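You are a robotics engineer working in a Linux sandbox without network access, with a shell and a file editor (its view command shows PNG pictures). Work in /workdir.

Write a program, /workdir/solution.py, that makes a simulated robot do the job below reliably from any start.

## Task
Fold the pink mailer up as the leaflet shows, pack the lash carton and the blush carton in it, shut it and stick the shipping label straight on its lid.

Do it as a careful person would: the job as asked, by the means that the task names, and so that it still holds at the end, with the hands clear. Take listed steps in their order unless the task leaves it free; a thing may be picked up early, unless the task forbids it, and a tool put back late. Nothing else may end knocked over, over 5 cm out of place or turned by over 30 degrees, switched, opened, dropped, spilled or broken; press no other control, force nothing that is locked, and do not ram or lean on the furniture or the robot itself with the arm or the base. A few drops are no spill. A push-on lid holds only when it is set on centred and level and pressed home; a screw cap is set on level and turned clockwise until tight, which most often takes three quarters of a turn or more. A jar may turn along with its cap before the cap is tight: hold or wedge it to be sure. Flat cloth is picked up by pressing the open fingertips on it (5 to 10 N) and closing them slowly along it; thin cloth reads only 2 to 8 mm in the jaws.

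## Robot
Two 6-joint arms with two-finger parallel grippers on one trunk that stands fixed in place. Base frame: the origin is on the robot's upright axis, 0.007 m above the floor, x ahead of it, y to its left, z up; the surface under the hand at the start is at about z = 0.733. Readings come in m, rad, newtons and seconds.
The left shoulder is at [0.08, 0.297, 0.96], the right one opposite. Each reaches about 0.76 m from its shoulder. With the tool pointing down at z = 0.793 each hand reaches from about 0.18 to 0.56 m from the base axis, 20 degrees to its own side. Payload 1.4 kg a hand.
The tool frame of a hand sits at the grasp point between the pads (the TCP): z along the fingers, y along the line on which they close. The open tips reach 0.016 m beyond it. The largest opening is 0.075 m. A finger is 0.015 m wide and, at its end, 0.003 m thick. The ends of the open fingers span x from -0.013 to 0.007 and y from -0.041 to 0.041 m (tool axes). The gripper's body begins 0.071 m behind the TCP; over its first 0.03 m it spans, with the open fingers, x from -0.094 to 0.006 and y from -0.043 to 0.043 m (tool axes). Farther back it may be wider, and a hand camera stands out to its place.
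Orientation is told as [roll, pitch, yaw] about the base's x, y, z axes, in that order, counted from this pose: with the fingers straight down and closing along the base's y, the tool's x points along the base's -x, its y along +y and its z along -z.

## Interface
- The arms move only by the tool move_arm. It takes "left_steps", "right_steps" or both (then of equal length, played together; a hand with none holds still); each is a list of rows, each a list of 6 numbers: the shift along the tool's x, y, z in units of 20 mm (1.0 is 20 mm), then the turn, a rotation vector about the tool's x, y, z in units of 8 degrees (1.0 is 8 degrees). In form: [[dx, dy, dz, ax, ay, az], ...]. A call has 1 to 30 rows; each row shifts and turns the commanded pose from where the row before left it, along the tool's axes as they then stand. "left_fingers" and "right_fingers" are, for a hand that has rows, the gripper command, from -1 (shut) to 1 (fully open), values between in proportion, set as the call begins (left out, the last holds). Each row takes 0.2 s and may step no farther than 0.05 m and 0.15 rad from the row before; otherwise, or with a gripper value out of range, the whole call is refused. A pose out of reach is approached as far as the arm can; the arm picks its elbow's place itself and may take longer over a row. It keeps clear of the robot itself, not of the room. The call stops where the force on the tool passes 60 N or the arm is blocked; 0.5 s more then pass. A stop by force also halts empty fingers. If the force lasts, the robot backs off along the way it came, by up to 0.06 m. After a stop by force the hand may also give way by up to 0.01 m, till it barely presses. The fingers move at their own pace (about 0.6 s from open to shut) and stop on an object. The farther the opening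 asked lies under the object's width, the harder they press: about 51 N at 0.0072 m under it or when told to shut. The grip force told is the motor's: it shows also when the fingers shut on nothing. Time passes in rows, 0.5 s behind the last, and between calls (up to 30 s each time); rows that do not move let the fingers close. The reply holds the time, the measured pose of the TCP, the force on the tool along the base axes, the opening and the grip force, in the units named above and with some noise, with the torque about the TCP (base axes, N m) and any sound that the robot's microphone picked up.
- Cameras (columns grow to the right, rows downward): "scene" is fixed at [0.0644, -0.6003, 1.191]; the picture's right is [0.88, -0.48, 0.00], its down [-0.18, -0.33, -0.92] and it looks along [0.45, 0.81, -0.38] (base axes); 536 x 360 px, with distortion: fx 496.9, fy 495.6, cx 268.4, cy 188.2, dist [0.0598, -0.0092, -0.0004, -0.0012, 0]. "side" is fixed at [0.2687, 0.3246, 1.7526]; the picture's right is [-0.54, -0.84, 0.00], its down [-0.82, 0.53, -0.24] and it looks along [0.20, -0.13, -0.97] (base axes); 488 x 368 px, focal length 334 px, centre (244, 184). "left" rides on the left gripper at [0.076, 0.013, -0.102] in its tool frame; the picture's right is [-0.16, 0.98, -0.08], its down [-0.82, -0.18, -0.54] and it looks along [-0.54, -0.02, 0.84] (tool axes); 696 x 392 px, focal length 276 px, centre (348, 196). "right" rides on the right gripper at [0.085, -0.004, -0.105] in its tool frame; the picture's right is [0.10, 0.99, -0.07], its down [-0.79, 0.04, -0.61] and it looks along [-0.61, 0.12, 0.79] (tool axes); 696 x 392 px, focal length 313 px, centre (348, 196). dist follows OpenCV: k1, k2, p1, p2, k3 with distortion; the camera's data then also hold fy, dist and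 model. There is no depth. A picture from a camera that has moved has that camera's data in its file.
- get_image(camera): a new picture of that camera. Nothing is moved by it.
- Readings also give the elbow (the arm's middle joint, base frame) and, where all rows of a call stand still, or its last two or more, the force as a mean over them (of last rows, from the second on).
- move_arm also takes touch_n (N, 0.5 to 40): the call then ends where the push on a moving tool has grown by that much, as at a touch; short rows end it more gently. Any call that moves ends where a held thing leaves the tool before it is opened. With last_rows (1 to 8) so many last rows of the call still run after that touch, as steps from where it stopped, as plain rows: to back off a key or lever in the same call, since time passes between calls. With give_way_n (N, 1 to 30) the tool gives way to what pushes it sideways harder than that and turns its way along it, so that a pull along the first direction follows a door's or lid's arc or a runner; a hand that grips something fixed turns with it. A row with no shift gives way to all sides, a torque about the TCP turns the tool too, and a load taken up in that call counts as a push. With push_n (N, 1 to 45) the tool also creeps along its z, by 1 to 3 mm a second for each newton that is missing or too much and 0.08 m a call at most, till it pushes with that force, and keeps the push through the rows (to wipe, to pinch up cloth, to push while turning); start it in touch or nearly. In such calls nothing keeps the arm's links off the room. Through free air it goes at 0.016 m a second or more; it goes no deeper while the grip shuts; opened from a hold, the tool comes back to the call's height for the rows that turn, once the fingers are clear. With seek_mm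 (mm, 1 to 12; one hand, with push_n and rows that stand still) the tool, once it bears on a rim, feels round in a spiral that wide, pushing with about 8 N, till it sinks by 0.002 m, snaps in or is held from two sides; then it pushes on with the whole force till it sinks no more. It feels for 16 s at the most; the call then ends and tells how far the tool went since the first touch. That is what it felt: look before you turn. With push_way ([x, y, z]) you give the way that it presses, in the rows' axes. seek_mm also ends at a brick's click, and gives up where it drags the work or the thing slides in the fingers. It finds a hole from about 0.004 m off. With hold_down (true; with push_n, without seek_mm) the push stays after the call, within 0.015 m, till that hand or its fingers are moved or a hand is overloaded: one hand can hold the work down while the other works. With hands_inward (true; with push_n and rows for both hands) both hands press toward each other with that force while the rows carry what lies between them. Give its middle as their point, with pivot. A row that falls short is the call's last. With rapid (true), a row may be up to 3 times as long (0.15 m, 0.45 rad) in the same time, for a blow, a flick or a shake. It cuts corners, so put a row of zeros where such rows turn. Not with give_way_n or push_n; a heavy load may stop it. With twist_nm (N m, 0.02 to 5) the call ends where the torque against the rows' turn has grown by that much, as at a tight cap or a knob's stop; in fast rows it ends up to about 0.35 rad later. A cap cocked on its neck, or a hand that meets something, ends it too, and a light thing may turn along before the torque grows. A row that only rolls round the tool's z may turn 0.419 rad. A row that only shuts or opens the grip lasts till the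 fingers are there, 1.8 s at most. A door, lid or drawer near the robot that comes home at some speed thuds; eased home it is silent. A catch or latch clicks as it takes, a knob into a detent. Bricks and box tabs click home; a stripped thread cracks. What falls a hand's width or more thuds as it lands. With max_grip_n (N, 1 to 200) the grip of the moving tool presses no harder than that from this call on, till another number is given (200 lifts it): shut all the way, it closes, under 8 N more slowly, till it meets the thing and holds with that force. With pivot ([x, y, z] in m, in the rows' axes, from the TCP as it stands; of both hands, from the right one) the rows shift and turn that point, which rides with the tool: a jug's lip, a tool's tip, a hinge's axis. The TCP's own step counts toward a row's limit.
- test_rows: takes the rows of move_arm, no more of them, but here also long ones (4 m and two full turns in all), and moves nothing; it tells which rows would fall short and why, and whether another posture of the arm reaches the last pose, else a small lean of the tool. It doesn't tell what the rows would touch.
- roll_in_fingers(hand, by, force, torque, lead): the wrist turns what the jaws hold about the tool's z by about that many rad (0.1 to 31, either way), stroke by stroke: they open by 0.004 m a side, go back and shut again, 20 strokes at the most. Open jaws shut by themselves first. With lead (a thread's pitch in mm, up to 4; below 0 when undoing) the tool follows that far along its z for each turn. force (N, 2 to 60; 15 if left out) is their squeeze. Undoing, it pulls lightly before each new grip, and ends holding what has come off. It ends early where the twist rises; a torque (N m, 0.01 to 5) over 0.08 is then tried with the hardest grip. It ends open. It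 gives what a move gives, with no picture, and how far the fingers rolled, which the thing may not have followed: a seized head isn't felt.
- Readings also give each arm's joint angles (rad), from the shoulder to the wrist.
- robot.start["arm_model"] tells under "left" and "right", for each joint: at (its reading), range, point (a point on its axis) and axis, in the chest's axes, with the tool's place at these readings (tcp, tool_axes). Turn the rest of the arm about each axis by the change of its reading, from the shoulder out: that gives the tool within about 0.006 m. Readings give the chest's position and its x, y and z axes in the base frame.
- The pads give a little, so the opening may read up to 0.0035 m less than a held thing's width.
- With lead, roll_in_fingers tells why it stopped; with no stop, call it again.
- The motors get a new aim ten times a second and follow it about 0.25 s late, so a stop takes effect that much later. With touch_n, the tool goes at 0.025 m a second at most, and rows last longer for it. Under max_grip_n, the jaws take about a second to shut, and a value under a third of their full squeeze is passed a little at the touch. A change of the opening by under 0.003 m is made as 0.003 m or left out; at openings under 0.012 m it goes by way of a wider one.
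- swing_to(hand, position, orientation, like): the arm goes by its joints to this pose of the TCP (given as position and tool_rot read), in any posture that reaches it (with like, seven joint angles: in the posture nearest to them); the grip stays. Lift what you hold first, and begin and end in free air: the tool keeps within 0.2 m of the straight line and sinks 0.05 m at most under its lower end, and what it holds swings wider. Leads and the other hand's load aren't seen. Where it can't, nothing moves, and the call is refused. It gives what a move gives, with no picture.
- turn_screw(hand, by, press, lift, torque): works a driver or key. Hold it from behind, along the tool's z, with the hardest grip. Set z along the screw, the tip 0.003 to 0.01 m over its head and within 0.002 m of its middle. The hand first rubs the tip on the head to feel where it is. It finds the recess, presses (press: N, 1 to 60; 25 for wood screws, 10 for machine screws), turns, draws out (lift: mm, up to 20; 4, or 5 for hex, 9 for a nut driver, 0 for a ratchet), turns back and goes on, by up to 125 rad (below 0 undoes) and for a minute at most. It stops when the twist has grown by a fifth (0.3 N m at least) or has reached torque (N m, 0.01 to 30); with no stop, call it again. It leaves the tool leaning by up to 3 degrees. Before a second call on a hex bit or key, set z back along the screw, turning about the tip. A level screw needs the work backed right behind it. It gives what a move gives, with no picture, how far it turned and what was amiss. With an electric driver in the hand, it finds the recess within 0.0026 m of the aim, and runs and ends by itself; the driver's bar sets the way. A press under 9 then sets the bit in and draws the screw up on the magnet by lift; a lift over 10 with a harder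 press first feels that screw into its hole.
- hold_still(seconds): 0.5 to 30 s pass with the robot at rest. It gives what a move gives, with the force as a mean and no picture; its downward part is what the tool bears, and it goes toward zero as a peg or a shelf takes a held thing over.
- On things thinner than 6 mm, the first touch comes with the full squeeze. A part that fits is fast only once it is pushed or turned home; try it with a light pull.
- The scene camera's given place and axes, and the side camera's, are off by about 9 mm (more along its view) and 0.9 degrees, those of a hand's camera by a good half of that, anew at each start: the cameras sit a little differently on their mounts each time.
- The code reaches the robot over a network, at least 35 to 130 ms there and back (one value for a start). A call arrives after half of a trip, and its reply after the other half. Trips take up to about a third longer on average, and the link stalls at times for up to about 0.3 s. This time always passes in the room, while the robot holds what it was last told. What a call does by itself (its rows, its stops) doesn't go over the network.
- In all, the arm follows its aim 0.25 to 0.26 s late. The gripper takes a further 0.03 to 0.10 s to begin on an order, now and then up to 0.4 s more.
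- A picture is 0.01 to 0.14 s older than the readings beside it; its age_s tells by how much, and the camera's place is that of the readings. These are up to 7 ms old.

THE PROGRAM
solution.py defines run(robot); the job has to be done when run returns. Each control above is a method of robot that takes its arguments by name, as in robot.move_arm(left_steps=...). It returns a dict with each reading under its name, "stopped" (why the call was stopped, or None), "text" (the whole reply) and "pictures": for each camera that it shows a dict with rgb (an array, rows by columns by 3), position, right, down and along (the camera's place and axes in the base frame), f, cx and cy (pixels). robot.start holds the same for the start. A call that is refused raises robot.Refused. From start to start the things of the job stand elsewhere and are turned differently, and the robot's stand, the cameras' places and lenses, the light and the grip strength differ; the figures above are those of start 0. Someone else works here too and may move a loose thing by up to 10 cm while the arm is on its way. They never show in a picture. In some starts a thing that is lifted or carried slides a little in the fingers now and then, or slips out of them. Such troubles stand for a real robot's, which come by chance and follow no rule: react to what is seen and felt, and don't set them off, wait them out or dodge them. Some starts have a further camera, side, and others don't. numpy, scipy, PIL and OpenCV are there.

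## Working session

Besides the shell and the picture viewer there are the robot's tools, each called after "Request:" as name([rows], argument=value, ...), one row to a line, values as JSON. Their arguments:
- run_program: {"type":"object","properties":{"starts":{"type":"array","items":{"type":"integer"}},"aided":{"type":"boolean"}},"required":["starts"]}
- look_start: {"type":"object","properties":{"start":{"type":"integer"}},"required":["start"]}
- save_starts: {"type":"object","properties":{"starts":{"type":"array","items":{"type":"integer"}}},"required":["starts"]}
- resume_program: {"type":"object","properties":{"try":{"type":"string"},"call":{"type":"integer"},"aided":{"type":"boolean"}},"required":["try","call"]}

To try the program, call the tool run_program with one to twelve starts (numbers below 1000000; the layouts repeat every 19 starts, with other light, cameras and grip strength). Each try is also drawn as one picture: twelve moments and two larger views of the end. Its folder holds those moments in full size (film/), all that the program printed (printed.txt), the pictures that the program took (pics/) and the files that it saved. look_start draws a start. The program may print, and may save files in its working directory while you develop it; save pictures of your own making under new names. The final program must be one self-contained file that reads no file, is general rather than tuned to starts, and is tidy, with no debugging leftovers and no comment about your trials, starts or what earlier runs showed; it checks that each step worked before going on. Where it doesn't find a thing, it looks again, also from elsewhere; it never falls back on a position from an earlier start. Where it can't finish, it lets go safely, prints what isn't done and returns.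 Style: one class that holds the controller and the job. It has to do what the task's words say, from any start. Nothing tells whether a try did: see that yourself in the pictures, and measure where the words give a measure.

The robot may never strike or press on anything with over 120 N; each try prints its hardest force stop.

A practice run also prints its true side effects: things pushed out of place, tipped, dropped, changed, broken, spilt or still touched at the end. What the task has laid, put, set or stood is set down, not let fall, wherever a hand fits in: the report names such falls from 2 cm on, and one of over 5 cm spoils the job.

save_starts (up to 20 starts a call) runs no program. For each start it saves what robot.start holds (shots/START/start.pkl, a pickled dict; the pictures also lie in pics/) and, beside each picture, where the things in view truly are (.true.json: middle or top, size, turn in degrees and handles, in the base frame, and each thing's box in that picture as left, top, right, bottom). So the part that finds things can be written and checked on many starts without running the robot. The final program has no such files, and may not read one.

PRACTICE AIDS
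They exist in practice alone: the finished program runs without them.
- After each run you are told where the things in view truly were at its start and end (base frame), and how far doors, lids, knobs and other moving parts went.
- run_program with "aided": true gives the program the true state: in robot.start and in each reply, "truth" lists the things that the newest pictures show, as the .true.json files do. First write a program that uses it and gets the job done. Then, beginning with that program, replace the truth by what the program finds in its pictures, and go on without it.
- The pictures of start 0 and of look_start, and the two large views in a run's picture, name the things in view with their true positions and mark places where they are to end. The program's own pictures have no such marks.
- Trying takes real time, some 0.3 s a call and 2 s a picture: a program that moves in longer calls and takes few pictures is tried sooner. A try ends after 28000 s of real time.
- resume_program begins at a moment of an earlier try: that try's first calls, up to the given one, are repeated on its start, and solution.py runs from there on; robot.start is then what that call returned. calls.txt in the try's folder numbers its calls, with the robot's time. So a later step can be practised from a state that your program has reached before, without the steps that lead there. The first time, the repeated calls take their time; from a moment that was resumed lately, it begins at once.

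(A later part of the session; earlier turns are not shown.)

Request:
resume_program(try="008_start9", call=23, aided=true)

```text
start 9: the program ran to its end; ended at 74 s after 36 calls; force stops 0; side effects: order box is still touched; picture: runs/021_start9/film.png
truly, at the start (base frame, m): pink mailer middle [0.439, 0.037, 0.74], turned -90.0 degrees; lash carton middle [0.579, 0.375, 0.748], turned 176.0 degrees; pink mailer inside top [0.443, 0.037, 0.742], turned -90.0 degrees; blush carton middle [0.628, 0.262, 0.748], turned -131.0 degrees; shipping label middle [0.562, -0.211, 0.814], turned -124.0 degrees; pink mailer right front ear middle [0.353, -0.083, 0.74], turned to -0.0 degrees (shut 90.0, open 0.0); pink mailer right outer wall middle [0.44, -0.093, 0.74], turned to -0.0 degrees (shut 90.0, open 0.0); pink mailer right wall top middle [0.44, -0.128, 0.74], turned to 0.0 degrees (shut 90.0, open 0.0); pink mailer right inner wall middle [0.44, -0.162, 0.74], turned to 0.0 degrees (shut 90.0, open 0.0); pink mailer front wall middle [0.352, 0.037, 0.74], turned to 0.0 degrees (shut 90.0, open 0.0); pink mailer right back ear middle [0.526, -0.083, 0.74], turned to 0.0 degrees (shut 90.0, open 0.0); pink mailer back wall middle [0.528, 0.037, 0.74], turned to -0.0 degrees (shut 90.0, open 0.0); pink mailer left front ear middle [0.353, 0.157, 0.74], turned to -0.0 degrees (shut 90.0, open 0.0); label feeder middle [0.596, -0.234, 0.776], turned -124.0 degrees; pink mailer left outer wall middle [0.439, 0.167, 0.74], turned to -0.0 degrees (shut 90.0, open 0.0); pink mailer right lid wing middle [0.614, -0.073, 0.74], turned to 0.0 degrees (shut 90.0, open 0.0)
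truly, at the end (base frame, m): pink mailer middle [0.439, 0.037, 0.74], turned -90.0 degrees; lash carton middle [0.579, 0.375, 0.748], turned 176.0 degrees; pink mailer inside top [0.443, 0.037, 0.742], turned -90.0 degrees; blush carton middle [0.628, 0.262, 0.748], turned -131.0 degrees; shipping label middle [0.562, -0.211, 0.814], turned -124.0 degrees; pink mailer back wall middle [0.528, 0.037, 0.74], turned to 0.0 degrees (shut 90.0, open 0.0); pink mailer front wall middle [0.352, 0.037, 0.741], turned to 0.0 degrees (shut 90.0, open 0.0); pink mailer right outer wall middle [0.44, -0.093, 0.741], turned to 0.0 degrees (shut 90.0, open 0.0); pink mailer left outer wall middle [0.439, 0.167, 0.741], turned to 0.0 degrees (shut 90.0, open 0.0); pink mailer right back ear middle [0.526, -0.083, 0.741], turned to 0.0 degrees (shut 90.0, open 0.0); pink mailer right front ear middle [0.353, -0.083, 0.741], turned to 0.0 degrees (shut 90.0, open 0.0); pink mailer left wall top middle [0.439, 0.202, 0.741], turned to -0.0 degrees (shut 90.0, open 0.0); pink mailer right wall top middle [0.44, -0.128, 0.741], turned to -0.0 degrees (shut 90.0, open 0.0); pink mailer left front ear middle [0.353, 0.157, 0.741], turned to 0.0 degrees (shut 90.0, open 0.0); pink mailer left back ear middle [0.526, 0.157, 0.741], turned to 0.0 degrees (shut 90.0, open 0.0); pink mailer left inner wall middle [0.439, 0.236, 0.741], turned to -0.0 degrees (shut 90.0, open 0.0)
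truly, parts that move: pink mailer right front ear turns from 90 (shut) to 0 (open) degrees: -0 at the start, -0 to -0 on the way, 0 at the end; pink mailer right outer wall turns from 90 (shut) to 0 (open) degrees: -0 at the start, -0 to -0 on the way, 0 at the end; pink mailer right wall top turns from 90 (shut) to 0 (open) degrees: 0 at the start, 0 to 0 on the way, -0 at the end; pink mailer right inner wall turns from 90 (shut) to 0 (open) degrees: 0 at the start, 0 to 0 on the way, -0 at the end; pink mailer front wall turns from 90 (shut) to 0 (open) degrees: 0 at the start, 0 to 0 on the way, 0 at the end; pink mailer right back ear turns from 90 (shut) to 0 (open) degrees: 0 at the start, 0 to 0 on the way, 0 at the end; pink mailer back wall turns from 90 (shut) to 0 (open) degrees: -0 at the start, -0 to -0 on the way, 0 at the end; pink mailer left front ear turns from 90 (shut) to 0 (open) degrees: -0 at the start, -0 to -0 on the way, 0 at the end
```

```bash
cd /workdir && ./last.sh
```

```text
## runs/021_start9
resumed /workdir/runs/008_start9/state_23_cal.pkl
[25 29.8] r[12 -2 -1] F[ 2 1 20] w0.0 box[0 0 0] -0 
[27 34.4] l[-193 -41 16] F[-0 -1 1] w40.0 box[0 0 0] -0 
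[28 35.2] l[-195 -46  8] F[ 1 -3 13] w39.9 box[0 0 0] -0 
[29 36.2] in l[-186 -7 26] F[-1 -2 1] w40.0 box[0 0 0] -0 
[30 37.4] 10 l[-186 -7 42] F[-0 -0 -2] w40.0 box[0 0 0] -0 
[31 38.3] 20 l[-180 -7 57] F[ 1 2 -3] w40.0 box[0 0 0] -0 
[32 39.3] 30 l[-172 -8 72] F[-2 -3 0] w40.0 box[0 0 0] -0 
[33 40.4] 38 l[-164 -9 82] F[-3 -4 -0] w40.0 box[0 0 0] -0 
[34 41.4] 46 l[-155 -11 91] F[-3 -2 0] w40.0 box[0 0 0] -0 
[36 42.5] back l[-177 -10 65] F[1 1 2] w40.0 box[0 0 0] -0 
[37 44.7] free l[-241 -51 113] F[1 2 0] w40.0 box[0 0 0] -0 
== state 37 up
[38 48.9] under l[-218 -0 12] F[-7 1 4] w25.2 box[0 0 0] -0 
[39 49.9] 15 l[-196 -3 30] F[-1 2 -2] w25.1 box[0 0 0] -0 
[40 51.1] 30 l[-186 -1 59] F[-1 2 -2] w25.1 box[0 0 0] -0 
[41 52.4] l[-182 -2 63] F[1 0 1] w0.0 box[0 0 0] -0 
[42 53.2] grip l[-182 -2 63] F[-1 1 0] w0.0 box[0 0 0] -0 
[44 54.9] 50 l[-164 -2 83] F[-0 1 -0] w0.0 box[0 0 0] -0 
[45 56.3] open l[-185 -3 59] F[ 1 -2 1] w75.0 box[0 0 0] -0 
[47 57.9] l[-185 -3 59] F[ 1 -1 0] w0.0 box[0 0 0] -0 
[48 60.3] 70 l[-131 -3 98] F[ 0 -1 -2] w0.0 box[0 0 0] -0 
[49 61.7] open l[-160 -1 88] F[ 0 -1 0] w75.0 box[0 0 0] -0 
[51 63.2] l[-160 -2 87] F[ 0 -0 0] w0.0 box[0 0 0] -0 
[52 65.6] 90 l[-93 -1 107] F[-1 -3 -0] w0.0 box[0 0 0] -0 
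[53 67.0] open l[-125 -1 101] F[0 3 0] w75.0 box[0 0 0] -0 
[55 68.5] l[-125 -2 100] F[-0 1 -0] w0.0 box[0 0 0] -0 
[56 70.8] 110 l[-54 0 98] F[-5 -8 -0] w0.0 box[0 0 0] -0 
[57 72.2] open l[-89 -3 102] F[-3 -8 -1] w75.0 box[0 0 0] -0 
[59 73.9] l[-89 -4 103] F[ 0 -1 -0] w0.0 box[0 0 0] -0 
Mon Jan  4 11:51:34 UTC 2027
```

```bash
cd /workdir && cat > t10.py <<'E'
from lib import *
import glob
np.set_printoptions(precision=2)
for pat in ('runs/0*_start9','runs/015_start12','runs/015_start18','runs/004*'):
  for hand in SIDE:
    X=[];Y=[];V=[]
    for f in sorted(glob.glob(pat+'/log.pkl')):
        prev=None
        for e in pickle.load(open(f,'rb')):
            if e[0]!='move_arm' or len(e)<4 or not e[3] or 'out of reach' in e[2]['text']: continue
            j=MailerJob.__new__(MailerJob); j.reading=e[2]; aim=pickle.loads(e[3])['aim'][hand]
            q=j.read_joints(hand); F=arm_frames(hand,q); ax=np.array([f[:3,a] for f,a in zip(F,AXES)])
            if hand+'_steps' in e[1] and len(e[1][hand+'_steps'])<30 and prev is not None:
                X.append(arm_joints(hand,aim)[0]-q); Y.append(-(joint_torques(F,F[6][:3,3],j.force(hand))/1e3+ax@e[2][hand+'_torque'])); V.append(np.r_[q-prev,F[6][2,3]])
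            prev=q
    if not X: continue
    X,Y,V=map(np.array,(X,Y,V)); k=(X*Y).sum(0)/(X*X).sum(0); print(pat,hand,len(X),'k',k,'res',(Y-k*X).std(0))
    free=V[:,6]>800
    print('   up  ',np.array([np.median(X[free&(V[:,i]>.03),i])*1e3 for i in range(6)]),'down',np.array([np.median(X[free&(V[:,i]<-.03),i])*1e3 for i in range(6)]),'sd',X[free].std(0)*1e3)
E
python3 t10.py 2>&1 | grep -v Warn | grep -v ret
```

```text
Traceback (most recent call last):
  File "/workdir/t10.py", line 11, in <module>
    j=MailerJob.__new__(MailerJob); j.reading=e[2]; aim=pickle.loads(e[3])['aim'][hand]
                                                        ~~~~~~~~~~~~^^^^^^
TypeError: a bytes-like object is required, not 'dict'
```

```bash
cd /workdir && sed -i "s/or not e\[3\] or/or not isinstance(e[3],bytes) or/" t10.py && python3 t10.py 2>&1 | grep -v Warn | grep -v ret
```

```text
runs/0*_start9 left 138 k [79.78 71.54 72.82  8.97 11.5  10.69] res [0.47 0.75 0.92 0.69 0.18 0.08]
   up   [ 2.34  5.67 -0.06  3.77  4.91  5.87] down [-2.74 -4.58 -4.56 -0.8  -3.96 -2.66] sd [3.97 6.42 8.66 7.01 9.89 5.07]
runs/0*_start9 right 213 k [62.66 70.46 63.71 15.12 11.01 12.3 ] res [0.33 0.58 0.87 0.57 0.15 0.08]
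   up   [ 2.98  3.79 -1.25  5.77  4.49  2.13] down [ 0.23 -4.96 -5.15  3.85 -0.95 -2.67] sd [3.29 6.99 5.44 4.17 3.95 3.81]
runs/015_start12 left 14 k [ 41.02 -16.06   8.24   4.99  -4.61   6.31] res [0.47 0.5  1.11 0.77 0.09 0.08]
   up   [ 1.39  2.85  6.52 -1.07  7.6   5.85] down [ -5.5   -7.48   2.84 -10.16  -3.27   1.  ] sd [3.92 5.44 5.13 6.35 6.15 5.09]
runs/015_start12 right 28 k [ 10.42 -14.26  29.54 173.67  -3.76   6.53] res [0.12 0.2  0.37 0.19 0.07 0.03]
   up   [ nan  nan  nan  nan  nan 5.34] down [-9.35   nan   nan   nan   nan   nan] sd [1.14 1.13 0.23 0.53 3.34 1.28]
runs/015_start18 left 14 k [124.07 -51.21 113.17 -43.25  -3.2    3.94] res [0.57 0.43 0.91 0.72 0.13 0.15]
   up   [2.87 6.97 5.94 2.36 4.61 3.66] down [-1.9  -6.37 -7.79 -3.97 -6.03 -2.54] sd [2.81 6.54 6.51 5.05 5.33 3.79]
runs/015_start18 right 28 k [  6.8   -3.2  469.13 -26.04 -15.98   1.5 ] res [0.11 0.15 0.21 0.17 0.06 0.03]
   up   [ nan  nan  nan  nan  nan 7.38] down [-5.38   nan   nan   nan   nan   nan] sd [0.75 2.   0.18 0.27 0.8  1.33]
```

```bash
cd /workdir && cat > t10.py <<'E'
from lib import *
import glob
np.set_printoptions(precision=2)
X=[];Y=[];J=[];Fo=[];Tq=[]
for hand in SIDE:
    for f in sorted(glob.glob('runs/0*_start9/log.pkl')):
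        for e in pickle.load(open(f,'rb')):
            if e[0]!='move_arm' or len(e)<4 or not isinstance(e[3],bytes) or 'out of reach' in e[2]['text'] or hand+'_steps' not in e[1]: continue
            j=MailerJob.__new__(MailerJob); j.reading=e[2]; aim=pickle.loads(e[3])['aim'][hand]
            q=j.read_joints(hand); F=arm_frames(hand,q); tip=carry(F[6],TIP)
            if np.linalg.norm(j.force(hand))>7 and j.opening(hand)<2 and tip[2]<760:
                X.append(arm_joints(hand,aim)[0]-q); J.append(-joint_torques(F,tip,np.eye(3))/1e3); Fo.append(j.force(hand)); Tq.append(e[2][hand+'_torque'])
X,J,Fo=map(np.array,(X,J,Fo)); Y=np.einsum('nij,nj->ni',J,Fo)
for i in np.argsort(-np.abs(Y[:,3]))[:14]: print((X[i]*1e3).round(),Y[i],Fo[i],Tq[i])
print(len(X),(Y*Y).sum(0)/(X*Y).sum(0),(X*Y).sum(0)/(X*X).sum(0))
def res(k):
    out=[]
    for x,Jm,f in zip(X,J,Fo):
        W=1/np.array([.005,.006,.007,.006,.005,.005]); A=np.r_[Jm/k[:,None]*W[:,None],np.eye(3)/2]; b=np.r_[x*W,f/2]
        out.append(A@np.linalg.lstsq(A,b,rcond=None)[0]-b)
    return np.concatenate(out)
f=least_squares(res,[75,70,70,30,12,10.],loss='soft_l1'); print(f.x,f.fun.reshape(-1,9).std(0))
E
python3 t10.py
```

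```text
[-24.  -1. -22. -79. -80.  27.] [-2.17 -0.91 -3.6  -2.71 -1.01  0.5 ] [-11.8  -4.2   3.7] [0.03, 0.06, 0.0]
[-23.  -5. -22. -54. -46.  21.] [-2.31 -1.43 -3.26 -2.15 -1.03  0.43] [-9.7 -1.9  1.1] [0.0, 0.01, -0.08]
[-3.  6. -3. -2.  1.  2.] [ 0.86 -1.17 -2.51 -1.84  0.32  0.05] [-7.6  2.8  1.2] [0.01, -0.02, 0.0]
[-17. -15. -20. -29. -61.  15.] [-0.91 -1.75 -3.1  -1.68 -0.65  0.25] [-6.7 -4.1 -1.1] [0.02, -0.04, 0.02]
[-11.   4.  -6. -50. -38.  14.] [-0.49 -0.58 -2.24 -1.63 -0.21  0.21] [-5.4 -4.2  2.2] [0.03, 0.11, -0.02]
[-26.   8. -15. -66. -61.  25.] [-1.7   0.16 -1.77 -1.62 -0.7   0.32] [-7.8 -1.9  4.1] [0.03, 0.03, -0.02]
[-14. -24. -26. -15. -81.  22.] [-1.44 -2.48 -3.13 -1.5  -0.97  0.34] [-7.2 -2.7 -3.1] [0.07, 0.03, -0.04]
[   6.  116.   59.   63. -178.   58.] [ 1.12  9.15  4.9   1.41 -1.98  0.57] [ 1.  -2.1 19.8] [0.05, 0.22, -0.03]
[   6.  116.   59.   63. -178.   58.] [ 1.12  9.15  4.9   1.41 -1.98  0.57] [ 1.  -2.1 19.8] [0.05, 0.22, -0.03]
[   6.  116.   59.   63. -178.   58.] [ 1.12  9.15  4.9   1.41 -1.98  0.57] [ 1.  -2.1 19.8] [0.05, 0.22, -0.03]
[-12.  30.  42.  46.  41. -11.] [-1.05  3.81  3.37  1.34  0.27 -0.16] [ 5.  -0.8  6.4] [0.0, 0.04, 0.04]
[  4.  23.   6. -15.  10.  -5.] [-0.04  1.6  -0.75 -1.34  0.3   0.08] [-3.5 -4.   7.5] [0.11, 0.05, -0.04]
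[-27.  20. -11. -62. -65.  26.] [-2.2  -0.1  -1.52 -1.21 -0.91  0.31] [-8.1 -0.7  2.6] [0.03, 0.0, -0.09]
[-14.  37.  33.  44.  45.  -7.] [-1.94  3.45  2.95  1.2  -0.08 -0.06] [5.4 1.2 5.3] [-0.03, -0.01, -0.03]
37 [103.4   79.09  93.12  36.06  12.55  11.67] [80.43 77.22 83.46 23.07 12.15 10.93]
[90.88 75.91 75.21 17.58 13.4  11.39] [1.01 0.71 0.53 0.36 0.51 0.83 1.23 0.86 0.69]
```

```bash
cd /workdir && sed -i 's/STIFFNESS = .*/STIFFNESS = np.array([80, 80, 80, 28, 11, 10.5]) * 1e3/' src/a_head.py && python3 - <<'E'
s=open('dev/e6.py').read()
s=s.replace("RS=aimed((0,.35,-1)","RS=aimed((0,.22,-1)")
s=s.replace("left=[sd(0,-60,dz=60),sd(0,-60,dz=8)]","left=[sd(0,-56,dz=60),sd(0,-56,dz=5)]")
s=s.replace("    go(sd(0,-60,0,4)); go(sd(0,-53,8,4),tag='in')\n","""    go(sd(0,-56,0,1,-1)); z=(carry(invert(j.box),j.tip('left')[:3,3])-c*w/2)[2]-2
    go(*[sd(0,-54,f,2,z) for f in (0,1,2,3)],tag='in'); j.look('left'); go(*[sd(0,-53,f,3,z) for f in (4,5,6,7)],tag='in')
""")
s=s.replace("    keep(j,'up')\n","    keep(j,'up')\n    if now('left outer wall')<5 and j.robot.fresh: return\n")
open('dev/e6.py','w').write(s)
E
./build.sh dev/e6.py;  python3 dry.py runs/008_start9/state_23_cal.pkl; rm -f state_*.pkl
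```

```text
== state 38 up
dry ok 38
```

Request:
resume_program(try="008_start9", call=23, aided=true)

```text
start 9: the program ran to its end; ended at 46 s after 16 calls; force stops 0; side effects: order box is still touched; picture: runs/022_start9/film.png
truly, at the start (base frame, m): pink mailer middle [0.439, 0.037, 0.74], turned -90.0 degrees; lash carton middle [0.579, 0.375, 0.748], turned 176.0 degrees; pink mailer inside top [0.443, 0.037, 0.742], turned -90.0 degrees; blush carton middle [0.628, 0.262, 0.748], turned -131.0 degrees; shipping label middle [0.562, -0.211, 0.814], turned -124.0 degrees; pink mailer right front ear middle [0.353, -0.083, 0.74], turned to -0.0 degrees (shut 90.0, open 0.0); pink mailer right outer wall middle [0.44, -0.093, 0.74], turned to -0.0 degrees (shut 90.0, open 0.0); pink mailer right wall top middle [0.44, -0.128, 0.74], turned to 0.0 degrees (shut 90.0, open 0.0); pink mailer right inner wall middle [0.44, -0.162, 0.74], turned to 0.0 degrees (shut 90.0, open 0.0); pink mailer front wall middle [0.352, 0.037, 0.74], turned to 0.0 degrees (shut 90.0, open 0.0); pink mailer right back ear middle [0.526, -0.083, 0.74], turned to 0.0 degrees (shut 90.0, open 0.0); pink mailer back wall middle [0.528, 0.037, 0.74], turned to -0.0 degrees (shut 90.0, open 0.0); pink mailer left front ear middle [0.353, 0.157, 0.74], turned to -0.0 degrees (shut 90.0, open 0.0); label feeder middle [0.596, -0.234, 0.776], turned -124.0 degrees; pink mailer left outer wall middle [0.439, 0.167, 0.74], turned to -0.0 degrees (shut 90.0, open 0.0); pink mailer right lid wing middle [0.614, -0.073, 0.74], turned to 0.0 degrees (shut 90.0, open 0.0)
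truly, at the end (base frame, m): pink mailer middle [0.442, 0.036, 0.74], turned -91.0 degrees; lash carton middle [0.579, 0.375, 0.748], turned 176.0 degrees; pink mailer inside top [0.446, 0.036, 0.742], turned -91.0 degrees; blush carton middle [0.628, 0.262, 0.748], turned -131.0 degrees; shipping label middle [0.562, -0.211, 0.814], turned -124.0 degrees; pink mailer back wall middle [0.53, 0.035, 0.741], turned to 0.0 degrees (shut 90.0, open 0.0); pink mailer front wall middle [0.354, 0.038, 0.741], turned to 0.0 degrees (shut 90.0, open 0.0); pink mailer right outer wall middle [0.439, -0.094, 0.741], turned to 0.1 degrees (shut 90.0, open 0.0); pink mailer right back ear middle [0.526, -0.085, 0.741], turned to 0.0 degrees (shut 90.0, open 0.0); pink mailer right front ear middle [0.353, -0.082, 0.741], turned to 0.0 degrees (shut 90.0, open 0.0); pink mailer right wall top middle [0.439, -0.129, 0.741], turned to -0.0 degrees (shut 90.0, open 0.0); pink mailer left inner wall middle [0.445, 0.235, 0.741], turned to 0.0 degrees (shut 90.0, open 0.0); pink mailer left wall top middle [0.445, 0.201, 0.741], turned to -0.0 degrees (shut 90.0, open 0.0); pink mailer left outer wall middle [0.444, 0.166, 0.741], turned to 0.5 degrees (shut 90.0, open 0.0); pink mailer left back ear middle [0.531, 0.155, 0.741], turned to 0.0 degrees (shut 90.0, open 0.0); pink mailer left front ear middle [0.357, 0.158, 0.741], turned to 0.0 degrees (shut 90.0, open 0.0)
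truly, parts that move: pink mailer right front ear turns from 90 (shut) to 0 (open) degrees: -0 at the start, -0 to -0 on the way, 0 at the end; pink mailer right outer wall turns from 90 (shut) to 0 (open) degrees: -0 at the start, -0 to 0.1 on the way, 0.1 at the end; pink mailer right wall top turns from 90 (shut) to 0 (open) degrees: 0 at the start, 0 to 0 on the way, -0 at the end; pink mailer right inner wall turns from 90 (shut) to 0 (open) degrees: 0 at the start, 0 to 0 on the way, -0 at the end; pink mailer front wall turns from 90 (shut) to 0 (open) degrees: 0 at the start, 0 to 0 on the way, 0 at the end; pink mailer right back ear turns from 90 (shut) to 0 (open) degrees: 0 at the start, 0 to 0 on the way, 0 at the end; pink mailer back wall turns from 90 (shut) to 0 (open) degrees: -0 at the start, -0 to -0 on the way, 0 at the end; pink mailer left front ear turns from 90 (shut) to 0 (open) degrees: -0 at the start, -0 to -0 on the way, 0 at the end
```

```bash
cd /workdir && ./last.sh
```

```text
## runs/022_start9
resumed /workdir/runs/008_start9/state_23_cal.pkl
[25 29.7] r[14 -0 -1] F[ 2 0 20] w0.0 box[0 0 0] -0 
[27 34.4] l[-194 -37 11] F[ 1 -0 1] w40.0 box[0 0 0] -0 
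[28 35.2] l[-193 -38  6] F[ 0 -1 5] w40.0 box[0 0 0] -0 
[29 36.5] in l[-193 -34  6] F[-0 -3 3] w40.0 box[0 0 0] -0 
[31 38.0] in l[-193 -27  8] F[-1 -3 0] w40.0 box[1 2 0] -1 
[32 39.0] 10 l[-186 -4 37] F[-1 -0 -1] w40.0 box[1 3 0] -1 
[33 40.0] 20 l[-182 -6 53] F[ 0 -1 -1] w40.0 box[1 3 0] -1 
[34 41.0] 30 l[-174 -6 67] F[-2 -2 -1] w40.0 box[1 3 0] -1 
[35 42.0] 38 l[-166 -8 78] F[-0 -0 -2] w40.0 box[1 3 0] -1 
[36 43.0] 46 l[-156 -8 87] F[ 1 4 -0] w40.0 box[1 3 0] -1 
[38 44.1] back l[-179 -8 61] F[1 1 1] w40.0 box[1 3 0] -1 
[39 46.3] free l[-241 -50 110] F[1 4 0] w40.0 box[1 3 0] -1 
== state 39 up
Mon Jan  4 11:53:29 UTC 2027
```

```bash
cd /workdir && python3 - <<'E'
s=open('dev/e6.py').read()
a=s.index("    w=40; RS"); b=s.index("    keep(j,'up')")
s=s[:a]+'''    w=30
    def vee(a,lean,f,ft,r=64,dz=0,fz=0):
        a=a*DEG; R=aimed((np.tan(lean*DEG),0,-1),(0,-1,0)); c=R[:,1]*np.sign(R[0,1])
        return P(np.array((-165-r*np.cos(a),0,r*np.sin(a)+dz))+c*w/2,R,(f*np.cos(a)+ft*np.sin(a),0,-f*np.sin(a)-fz+ft*np.cos(a)))
    for lean,f in ((30,5),(20,7),(8,7)):
        j.move(fingers={'left':w},left=[vee(0,lean,0,0,69,50),vee(0,lean,0,0,69,8)]); j.settle('left'); status(j,'',"left")
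        go(vee(0,lean,0,0,69,0,4)); go(vee(0,lean,3,0,66,0,4),vee(0,lean,7,0,65,0,4),tag='in')
        for a in (10,20,30,40,50,60):
            go(vee(a-4,lean,f,min(3,a/9)),vee(a,lean,f,min(3,a/9)),tag=round(a))
            if a==30: j.look('left')
        go(vee(45,lean,0,0,90),vee(15,lean,0,0,90),tag='free'); j.box=j.gauge@true_box(j.robot.T)
        if now('left inner wall')+now('left wall top')>12: break
'''+s[b:]
s=s.replace("now('left outer wall')<5","now('left inner wall')<4")
open('dev/e6.py','w').write(s)
E
./build.sh dev/e6.py;  python3 dry.py runs/008_start9/state_23_cal.pkl; rm -f state_*.pkl
```

```text
== state 58 up
dry ok 58
```

Request:
resume_program(try="008_start9", call=23, aided=true)

```text
start 9: the program ran to its end; ended at 53 s after 25 calls; force stops 0; side effects: order box is still touched; picture: runs/023_start9/film.png
truly, at the start (base frame, m): pink mailer middle [0.439, 0.037, 0.74], turned -90.0 degrees; lash carton middle [0.579, 0.375, 0.748], turned 176.0 degrees; pink mailer inside top [0.443, 0.037, 0.742], turned -90.0 degrees; blush carton middle [0.628, 0.262, 0.748], turned -131.0 degrees; shipping label middle [0.562, -0.211, 0.814], turned -124.0 degrees; pink mailer right front ear middle [0.353, -0.083, 0.74], turned to -0.0 degrees (shut 90.0, open 0.0); pink mailer right outer wall middle [0.44, -0.093, 0.74], turned to -0.0 degrees (shut 90.0, open 0.0); pink mailer right wall top middle [0.44, -0.128, 0.74], turned to 0.0 degrees (shut 90.0, open 0.0); pink mailer right inner wall middle [0.44, -0.162, 0.74], turned to 0.0 degrees (shut 90.0, open 0.0); pink mailer front wall middle [0.352, 0.037, 0.74], turned to 0.0 degrees (shut 90.0, open 0.0); pink mailer right back ear middle [0.526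, -0.083, 0.74], turned to 0.0 degrees (shut 90.0, open 0.0); pink mailer back wall middle [0.528, 0.037, 0.74], turned to -0.0 degrees (shut 90.0, open 0.0); pink mailer left front ear middle [0.353, 0.157, 0.74], turned to -0.0 degrees (shut 90.0, open 0.0); label feeder middle [0.596, -0.234, 0.776], turned -124.0 degrees; pink mailer left outer wall middle [0.439, 0.167, 0.74], turned to -0.0 degrees (shut 90.0, open 0.0); pink mailer right lid wing middle [0.614, -0.073, 0.74], turned to 0.0 degrees (shut 90.0, open 0.0)
truly, at the end (base frame, m): pink mailer middle [0.441, 0.035, 0.74], turned -90.0 degrees; lash carton middle [0.579, 0.375, 0.748], turned 176.0 degrees; pink mailer inside top [0.445, 0.035, 0.742], turned -90.0 degrees; blush carton middle [0.628, 0.262, 0.748], turned -131.0 degrees; shipping label middle [0.562, -0.211, 0.814], turned -124.0 degrees; pink mailer left inner wall middle [0.44, 0.233, 0.751], turned to 1.4 degrees (shut 90.0, open 0.0); pink mailer left wall top middle [0.44, 0.2, 0.742], turned to 15.1 degrees (shut 90.0, open 0.0); pink mailer back wall middle [0.529, 0.036, 0.74], turned to 0.0 degrees (shut 90.0, open 0.0); pink mailer front wall middle [0.353, 0.035, 0.741], turned to 0.0 degrees (shut 90.0, open 0.0); pink mailer right outer wall middle [0.441, -0.095, 0.741], turned to 0.0 degrees (shut 90.0, open 0.0); pink mailer left outer wall middle [0.44, 0.165, 0.741], turned to 0.1 degrees (shut 90.0, open 0.0); pink mailer right back ear middle [0.528, -0.084, 0.741], turned to 0.0 degrees (shut 90.0, open 0.0); pink mailer right front ear middle [0.355, -0.085, 0.741], turned to 0.0 degrees (shut 90.0, open 0.0); pink mailer right wall top middle [0.441, -0.13, 0.741], turned to -0.0 degrees (shut 90.0, open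 0.0); pink mailer left back ear middle [0.527, 0.156, 0.741], turned to 0.0 degrees (shut 90.0, open 0.0); pink mailer left front ear middle [0.353, 0.155, 0.741], turned to 0.0 degrees (shut 90.0, open 0.0)
truly, parts that move: pink mailer right front ear turns from 90 (shut) to 0 (open) degrees: -0 at the start, -0 to -0 on the way, 0 at the end; pink mailer right outer wall turns from 90 (shut) to 0 (open) degrees: -0 at the start, -0 to -0 on the way, 0 at the end; pink mailer right wall top turns from 90 (shut) to 0 (open) degrees: 0 at the start, 0 to 0 on the way, -0 at the end; pink mailer right inner wall turns from 90 (shut) to 0 (open) degrees: 0 at the start, 0 to 0 on the way, -0 at the end; pink mailer front wall turns from 90 (shut) to 0 (open) degrees: 0 at the start, 0 to 0 on the way, 0 at the end; pink mailer right back ear turns from 90 (shut) to 0 (open) degrees: 0 at the start, 0 to 0 on the way, 0 at the end; pink mailer back wall turns from 90 (shut) to 0 (open) degrees: -0 at the start, -0 to -0 on the way, 0 at the end; pink mailer left front ear turns from 90 (shut) to 0 (open) degrees: -0 at the start, -0 to -0 on the way, 0 at the end
```

```bash
cd /workdir && ./last.sh
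```

```text
## runs/023_start9
resumed /workdir/runs/008_start9/state_23_cal.pkl
[25 29.7] r[14 -0 -1] F[ 2 0 20] w0.0 box[0 0 0] -0 
[27 32.5] l[-220 -1 15] F[-1 -0 3] w30.0 box[0 0 0] -0 
[28 33.3] l[-222 -2  8] F[-1 1 8] w29.7 box[0 0 0] -0 
[29 34.4] in l[-211 -2  9] F[-6 2 3] w30.2 box[2 2 0] -0 
[30 35.4] 10 l[-211 -2 14] F[-4 1 -1] w30.2 box[2 2 0] -0 low=1
[31 36.4] 20 l[-193 -4 29] F[-0 6 -3] w30.0 box[2 2 0] -0 liw=1 lwt=1
[32 37.4] 30 l[-186 -5 41] F[-1 0 0] w30.0 box[2 2 0] -0 liw=1 lwt=1
[34 38.5] 40 l[-180 -5 47] F[-1 2 -1] w30.0 box[2 2 0] -0 liw=1 lwt=1
[35 39.5] 50 l[-174 -6 54] F[-1 1 -1] w30.0 box[2 2 0] -0 liw=1 lwt=1
[36 40.5] 60 l[-168 -7 56] F[-2 -1 -2] w30.0 box[2 2 0] -0 liw=1 lwt=1
[37 42.1] free l[-237 -4 29] F[ 0 -1 2] w30.0 box[2 2 0] -0 liw=1 lwt=1
[38 43.5] l[-220  1 13] F[ 0 -0 1] w30.0 box[0 0 0] -0 liw=1 lwt=1
[39 44.2] l[-222 -2  5] F[-1 -2 10] w29.8 box[0 0 0] -0 liw=1 lwt=1
[40 45.4] in l[-211 -2  7] F[-7 4 5] w30.5 box[0 0 0] -0 liw=1
[41 46.4] 10 l[-211 -2 10] F[-7 1 -1] w30.7 box[0 0 0] -0 liw=1 low=1
[42 47.3] 20 l[-209 -2 22] F[-7 1 -1] w30.7 box[0 0 0] -0 liw=4 low=3 lwt=4
[43 48.4] 30 l[-205 -2 33] F[-6 -1 1] w30.7 box[0 0 0] -0 liw=12 lwt=12
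[45 49.5] 40 l[-193 -5 39] F[-4 -6 1] w30.2 box[0 0 0] -0 liw=14 low=9 lwt=14
[46 50.5] 50 l[-189 -5 44] F[-4 2 -0] w30.2 box[0 0 0] -0 liw=15 low=9 lwt=18
[47 51.6] 60 l[-177 -5 49] F[-4 4 0] w30.2 box[0 0 0] -0 liw=15 low=3 lwt=39
[48 53.2] free l[-239 -1 28] F[ 1 -0 0] w30.0 box[0 0 0] -0 liw=1 lwt=15
== state 48 up
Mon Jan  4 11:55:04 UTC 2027
```

```bash
cd /workdir && cat > dev/e6.py <<'E'
def experiment(j,tag):
    B=j.box; P=lambda p,R,F=(0,0,0):spot(j.box,p,R,F)
    now=lambda n:j.robot.T['pink mailer '+n]['now']
    def arc(a,r,lean,f=0,dz=0,fz=0,w=0,ft=0,x0=-98.2):
        a=a*DEG; R=aimed((np.tan(lean*DEG),0,-1),(0,-1,0)); c=R[:,1]*np.sign(R[0,1])
        return P(np.array((x0-r*np.cos(a),0,r*np.sin(a)+dz+2))+c*w/2,R,(f*np.cos(a)+ft*np.sin(a),0,-f*np.sin(a)-fz+ft*np.cos(a)))
    def go(*ps,tag='',**k): j.move(left=list(ps),speed=100,**k); status(j,tag,'left')
    j.move(fingers={'left':30},left=[arc(0,145,50,0,25,w=30),arc(0,145,50,0,4,w=30),arc(0,116,50,0,4,w=30)]); status(j,'under',"left")
    for a in (15,30,42): go(arc(a-7,114,50,w=30),arc(a,112,50,w=30,ft=2),tag=a)
    go(arc(45,105,30,ft=2),arc(45,105,30,ft=2),tag='deeper')
    go(*[arc(45,105,30,ft=2)]*3,fingers={'left':0},tag='grip'); j.look('scene'); a0=45
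    for a1 in (50,70,90,110,130):
        go(*[arc(a,108,90-a+8,ft=2,f=-3) for a in np.linspace(a0,a1,5)],tag=a1)
        go(*[arc(a,108,90-a) for a in np.linspace(a1,a1*.7,4)],tag='back'); a0=a1*.7
        go(*[arc(a0,108,90-a0)]*3,fingers={'left':75},tag='open')
        j.look('scene')
        go(*[arc(a0,108,90-a0)]*3,fingers={'left':0})
E
./build.sh dev/e6.py;  python3 dry.py runs/023_start9/state_48_up.pkl; rm -f state_*.pkl
```

```text
Traceback (most recent call last):
  File "/workdir/dry.py", line 23, in <module>
    try: S.experiment(j,tag); print('dry ok',R.n)
         ~~~~~~~~~~~~^^^^^^^
  File "/workdir/solution.py", line 609, in experiment
    go(*[arc(a,108,90-a+8,ft=2,f=-3) for a in np.linspace(a0,a1,5)],tag=a1)
    ~~^^^^^^^^^^^^^^^^^^^^^^^^^^^^^^^^^^^^^^^^^^^^^^^^^^^^^^^^^^^^^^^^^^^^^
  File "/workdir/solution.py", line 603, in go
    def go(*ps,tag='',**k): j.move(left=list(ps),speed=100,**k); status(j,tag,'left')
                            ~~~~~~^^^^^^^^^^^^^^^^^^^^^^^^^^^^^
  File "/workdir/solution.py", line 334, in move
    stops[hand] += [self.command(hand, between(start, tip, i / count), load + (push - load) * i / count)
                    ~~~~~~~~~~~~^^^^^^^^^^^^^^^^^^^^^^^^^^^^^^^^^^^^^^^^^^^^^^^^^^^^^^^^^^^^^^^^^^^^^^^^
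  File "/workdir/solution.py", line 317, in command
    raise RuntimeError(f"the {hand} hand can't reach {tip[:3, 3].round()}")
RuntimeError: the left hand can't reach [433.  74. 830.]
```

Request:
resume_program(try="023_start9", call=48, aided=true)

```text
start 9: the program ran to its end; ended at 93 s after 27 calls; force stops 0; side effects: order box is still touched; order box left inner is still touched; picture: runs/024_start9/film.png
truly, at the start (base frame, m): pink mailer middle [0.439, 0.037, 0.74], turned -90.0 degrees; lash carton middle [0.579, 0.375, 0.748], turned 176.0 degrees; pink mailer inside top [0.443, 0.037, 0.742], turned -90.0 degrees; blush carton middle [0.628, 0.262, 0.748], turned -131.0 degrees; shipping label middle [0.562, -0.211, 0.814], turned -124.0 degrees; pink mailer right front ear middle [0.353, -0.083, 0.74], turned to -0.0 degrees (shut 90.0, open 0.0); pink mailer right outer wall middle [0.44, -0.093, 0.74], turned to -0.0 degrees (shut 90.0, open 0.0); pink mailer right wall top middle [0.44, -0.128, 0.74], turned to 0.0 degrees (shut 90.0, open 0.0); pink mailer right inner wall middle [0.44, -0.162, 0.74], turned to 0.0 degrees (shut 90.0, open 0.0); pink mailer front wall middle [0.352, 0.037, 0.74], turned to 0.0 degrees (shut 90.0, open 0.0); pink mailer right back ear middle [0.526, -0.083, 0.74], turned to 0.0 degrees (shut 90.0, open 0.0); pink mailer back wall middle [0.528, 0.037, 0.74], turned to -0.0 degrees (shut 90.0, open 0.0); pink mailer left front ear middle [0.353, 0.157, 0.74], turned to -0.0 degrees (shut 90.0, open 0.0); label feeder middle [0.596, -0.234, 0.776], turned -124.0 degrees; pink mailer left outer wall middle [0.439, 0.167, 0.74], turned to -0.0 degrees (shut 90.0, open 0.0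); pink mailer right lid wing middle [0.614, -0.073, 0.74], turned to 0.0 degrees (shut 90.0, open 0.0)
truly, at the end (base frame, m): pink mailer middle [0.443, 0.036, 0.74], turned -90.0 degrees; lash carton middle [0.579, 0.375, 0.748], turned 176.0 degrees; pink mailer inside top [0.447, 0.036, 0.742], turned -90.0 degrees; blush carton middle [0.628, 0.262, 0.748], turned -131.0 degrees; shipping label middle [0.562, -0.211, 0.814], turned -124.0 degrees; pink mailer left inner wall middle [0.443, 0.16, 0.838], turned to -3.2 degrees (shut 90.0, open 0.0); pink mailer left wall top middle [0.443, 0.153, 0.805], turned to 6.3 degrees (shut 90.0, open 0.0); pink mailer left outer wall middle [0.443, 0.143, 0.771], turned to 74.1 degrees (shut 90.0, open 0.0); pink mailer back wall middle [0.531, 0.036, 0.74], turned to -0.0 degrees (shut 90.0, open 0.0); pink mailer front wall middle [0.355, 0.037, 0.741], turned to 0.0 degrees (shut 90.0, open 0.0); pink mailer right outer wall middle [0.442, -0.094, 0.741], turned to 0.1 degrees (shut 90.0, open 0.0); pink mailer right back ear middle [0.529, -0.084, 0.741], turned to 0.0 degrees (shut 90.0, open 0.0); pink mailer right front ear middle [0.356, -0.083, 0.741], turned to 0.1 degrees (shut 90.0, open 0.0); pink mailer right wall top middle [0.442, -0.128, 0.741], turned to -0.0 degrees (shut 90.0, open 0.0); pink mailer left front ear middle [0.356, 0.157, 0.741], turned to 0.0 degrees (shut 90.0, open 0.0); pink mailer left back ear middle [0.53, 0.156, 0.741], turned to 0.0 degrees (shut 90.0, open 0.0)
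truly, parts that move: pink mailer right front ear turns from 90 (shut) to 0 (open) degrees: -0 at the start, -0 to 0.1 on the way, 0.1 at the end; pink mailer right outer wall turns from 90 (shut) to 0 (open) degrees: -0 at the start, -0 to 0.1 on the way, 0.1 at the end; pink mailer right wall top turns from 90 (shut) to 0 (open) degrees: 0 at the start, 0 to 0 on the way, -0 at the end; pink mailer right inner wall turns from 90 (shut) to 0 (open) degrees: 0 at the start, 0 to 0 on the way, -0 at the end; pink mailer front wall turns from 90 (shut) to 0 (open) degrees: 0 at the start, 0 to 0 on the way, 0 at the end; pink mailer right back ear turns from 90 (shut) to 0 (open) degrees: 0 at the start, 0 to 0 on the way, 0 at the end; pink mailer back wall turns from 90 (shut) to 0 (open) degrees: -0 at the start, -0 to -0 on the way, -0 at the end; pink mailer left front ear turns from 90 (shut) to 0 (open) degrees: -0 at the start, -0 to -0 on the way, 0 at the end
```

```bash
cd /workdir && ./last.sh
```

```text
## runs/024_start9
resumed /workdir/runs/023_start9/state_48_up.pkl
[49 55.2] under l[-208 -1 14] F[-4 6 -1] w30.0 box[0 0 0] -0 liw=1 lwt=15
[50 56.2] 15 l[-196  0 43] F[-1 4 -3] w30.0 box[0 0 0] -0 liw=4 low=6 lwt=21
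[51 57.2] 30 l[-184 -0 67] F[ 1 -5 -1] w30.1 box[0 0 0] -0 liw=7 low=15 lwt=27
[52 58.2] 42 l[-171 -0 86] F[-0 -2 -0] w30.1 box[0 0 0] -0 liw=8 low=25 lwt=30
[53 59.6] deeper l[-171  1 76] F[-2 7 -1] w30.1 box[0 0 0] -0 liw=8 low=22 lwt=29
[54 61.0] grip l[-176  1 74] F[-3 2 -0] w2.2 box[ 1 -0 0] -0 liw=5 low=27 lwt=28
[56 63.4] 50 l[-174  1 83] F[-3 2 -4] w2.2 box[ 1 -0 0] -0 liw=-8 low=47 lwt=4
[57 65.0] back l[-192  0 60] F[ 1 -2 0] w2.2 box[0 0 0] -0 liw=-2 low=28 lwt=11
[58 66.8] open l[-188 -0 64] F[ 0 -0 0] w75.0 box[0 0 0] -0 low=20 lwt=12
[60 68.7] l[-189 -2 62] F[-1 -1 0] w2.2 box[0 0 0] -0 liw=-5 low=31 lwt=9
[61 71.3] 70 l[-140  1 104] F[-3 6 -0] w2.2 box[0 1 0] -0 liw=-8 low=69 lwt=1
[62 72.9] back l[-174  0 81] F[ 1 -1 -2] w2.2 box[0 1 0] -0 liw=-2 low=42 lwt=10
[63 74.5] open l[-173 -0 80] F[0 2 1] w75.0 box[0 1 0] -0 low=30 lwt=11
[65 76.2] l[-173 -1 80] F[ 0 -2 -0] w2.1 box[0 1 0] -0 liw=-3 low=43 lwt=9
[66 78.8] 90 l[-100  0 112] F[-4 -3 1] w2.1 box[-1 1 0] -0 liw=-8 low=90
[67 81.0] back l[-152  0 97] F[ 1 -0 -2] w2.1 box[-1 1 0] -0 liw=-1 low=57 lwt=8
[68 82.8] open l[-150 -1 96] F[ 0 -0 1] w74.8 box[-1 1 0] -0 low=42 lwt=9
[70 84.5] l[-153 -1 96] F[-0 -0 -1] w2.1 box[-1 1 0] -0 liw=-2 low=56 lwt=9
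[71 87.1] 110 l[-63 -1 108] F[ -8 -11 -1] w2.1 box[-1 2 1] -1 liw=-7 low=111 lwt=-2
[72 89.2] back l[-126  0 108] F[0 1 1] w2.1 box[-1 2 0] -1 low=72 lwt=8
[73 90.8] open l[-124 -1 104] F[1 1 0] w75.0 box[-1 2 0] -1 low=56 lwt=8
[75 92.5] l[-124 -1 105] F[ 0 -1 -0] w2.1 box[-1 2 0] -1 liw=-3 low=74 lwt=6
e "solution.py", line 577, in run
    try: experiment(j,tag)
         ~~~~~~~~~~^^^^^^^
  File "solution.py", line 609, in experiment
    go(*[arc(a,108,90-a+8,ft=2,f=-3) for a in np.linspace(a0,a1,5)],tag=a1)
    ~~^^^^^^^^^^^^^^^^^^^^^^^^^^^^^^^^^^^^^^^^^^^^^^^^^^^^^^^^^^^^^^^^^^^^^
  File "solution.py", line 603, in go
    def go(*ps,tag='',**k): j.move(left=list(ps),speed=100,**k); status(j,tag,'left')
                            ~~~~~~^^^^^^^^^^^^^^^^^^^^^^^^^^^^^
  File "solution.py", line 334, in move
    stops[hand] += [self.command(hand, between(start, tip, i / count), load + (push - load) * i / count)
                    ~~~~~~~~~~~~^^^^^^^^^^^^^^^^^^^^^^^^^^^^^^^^^^^^^^^^^^^^^^^^^^^^^^^^^^^^^^^^^^^^^^^^
  File "solution.py", line 317, in command
    raise RuntimeError(f"the {hand} hand can't reach {tip[:3, 3].round()}")
RuntimeError: the left hand can't reach [433.  74. 830.]

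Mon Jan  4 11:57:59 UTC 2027
```

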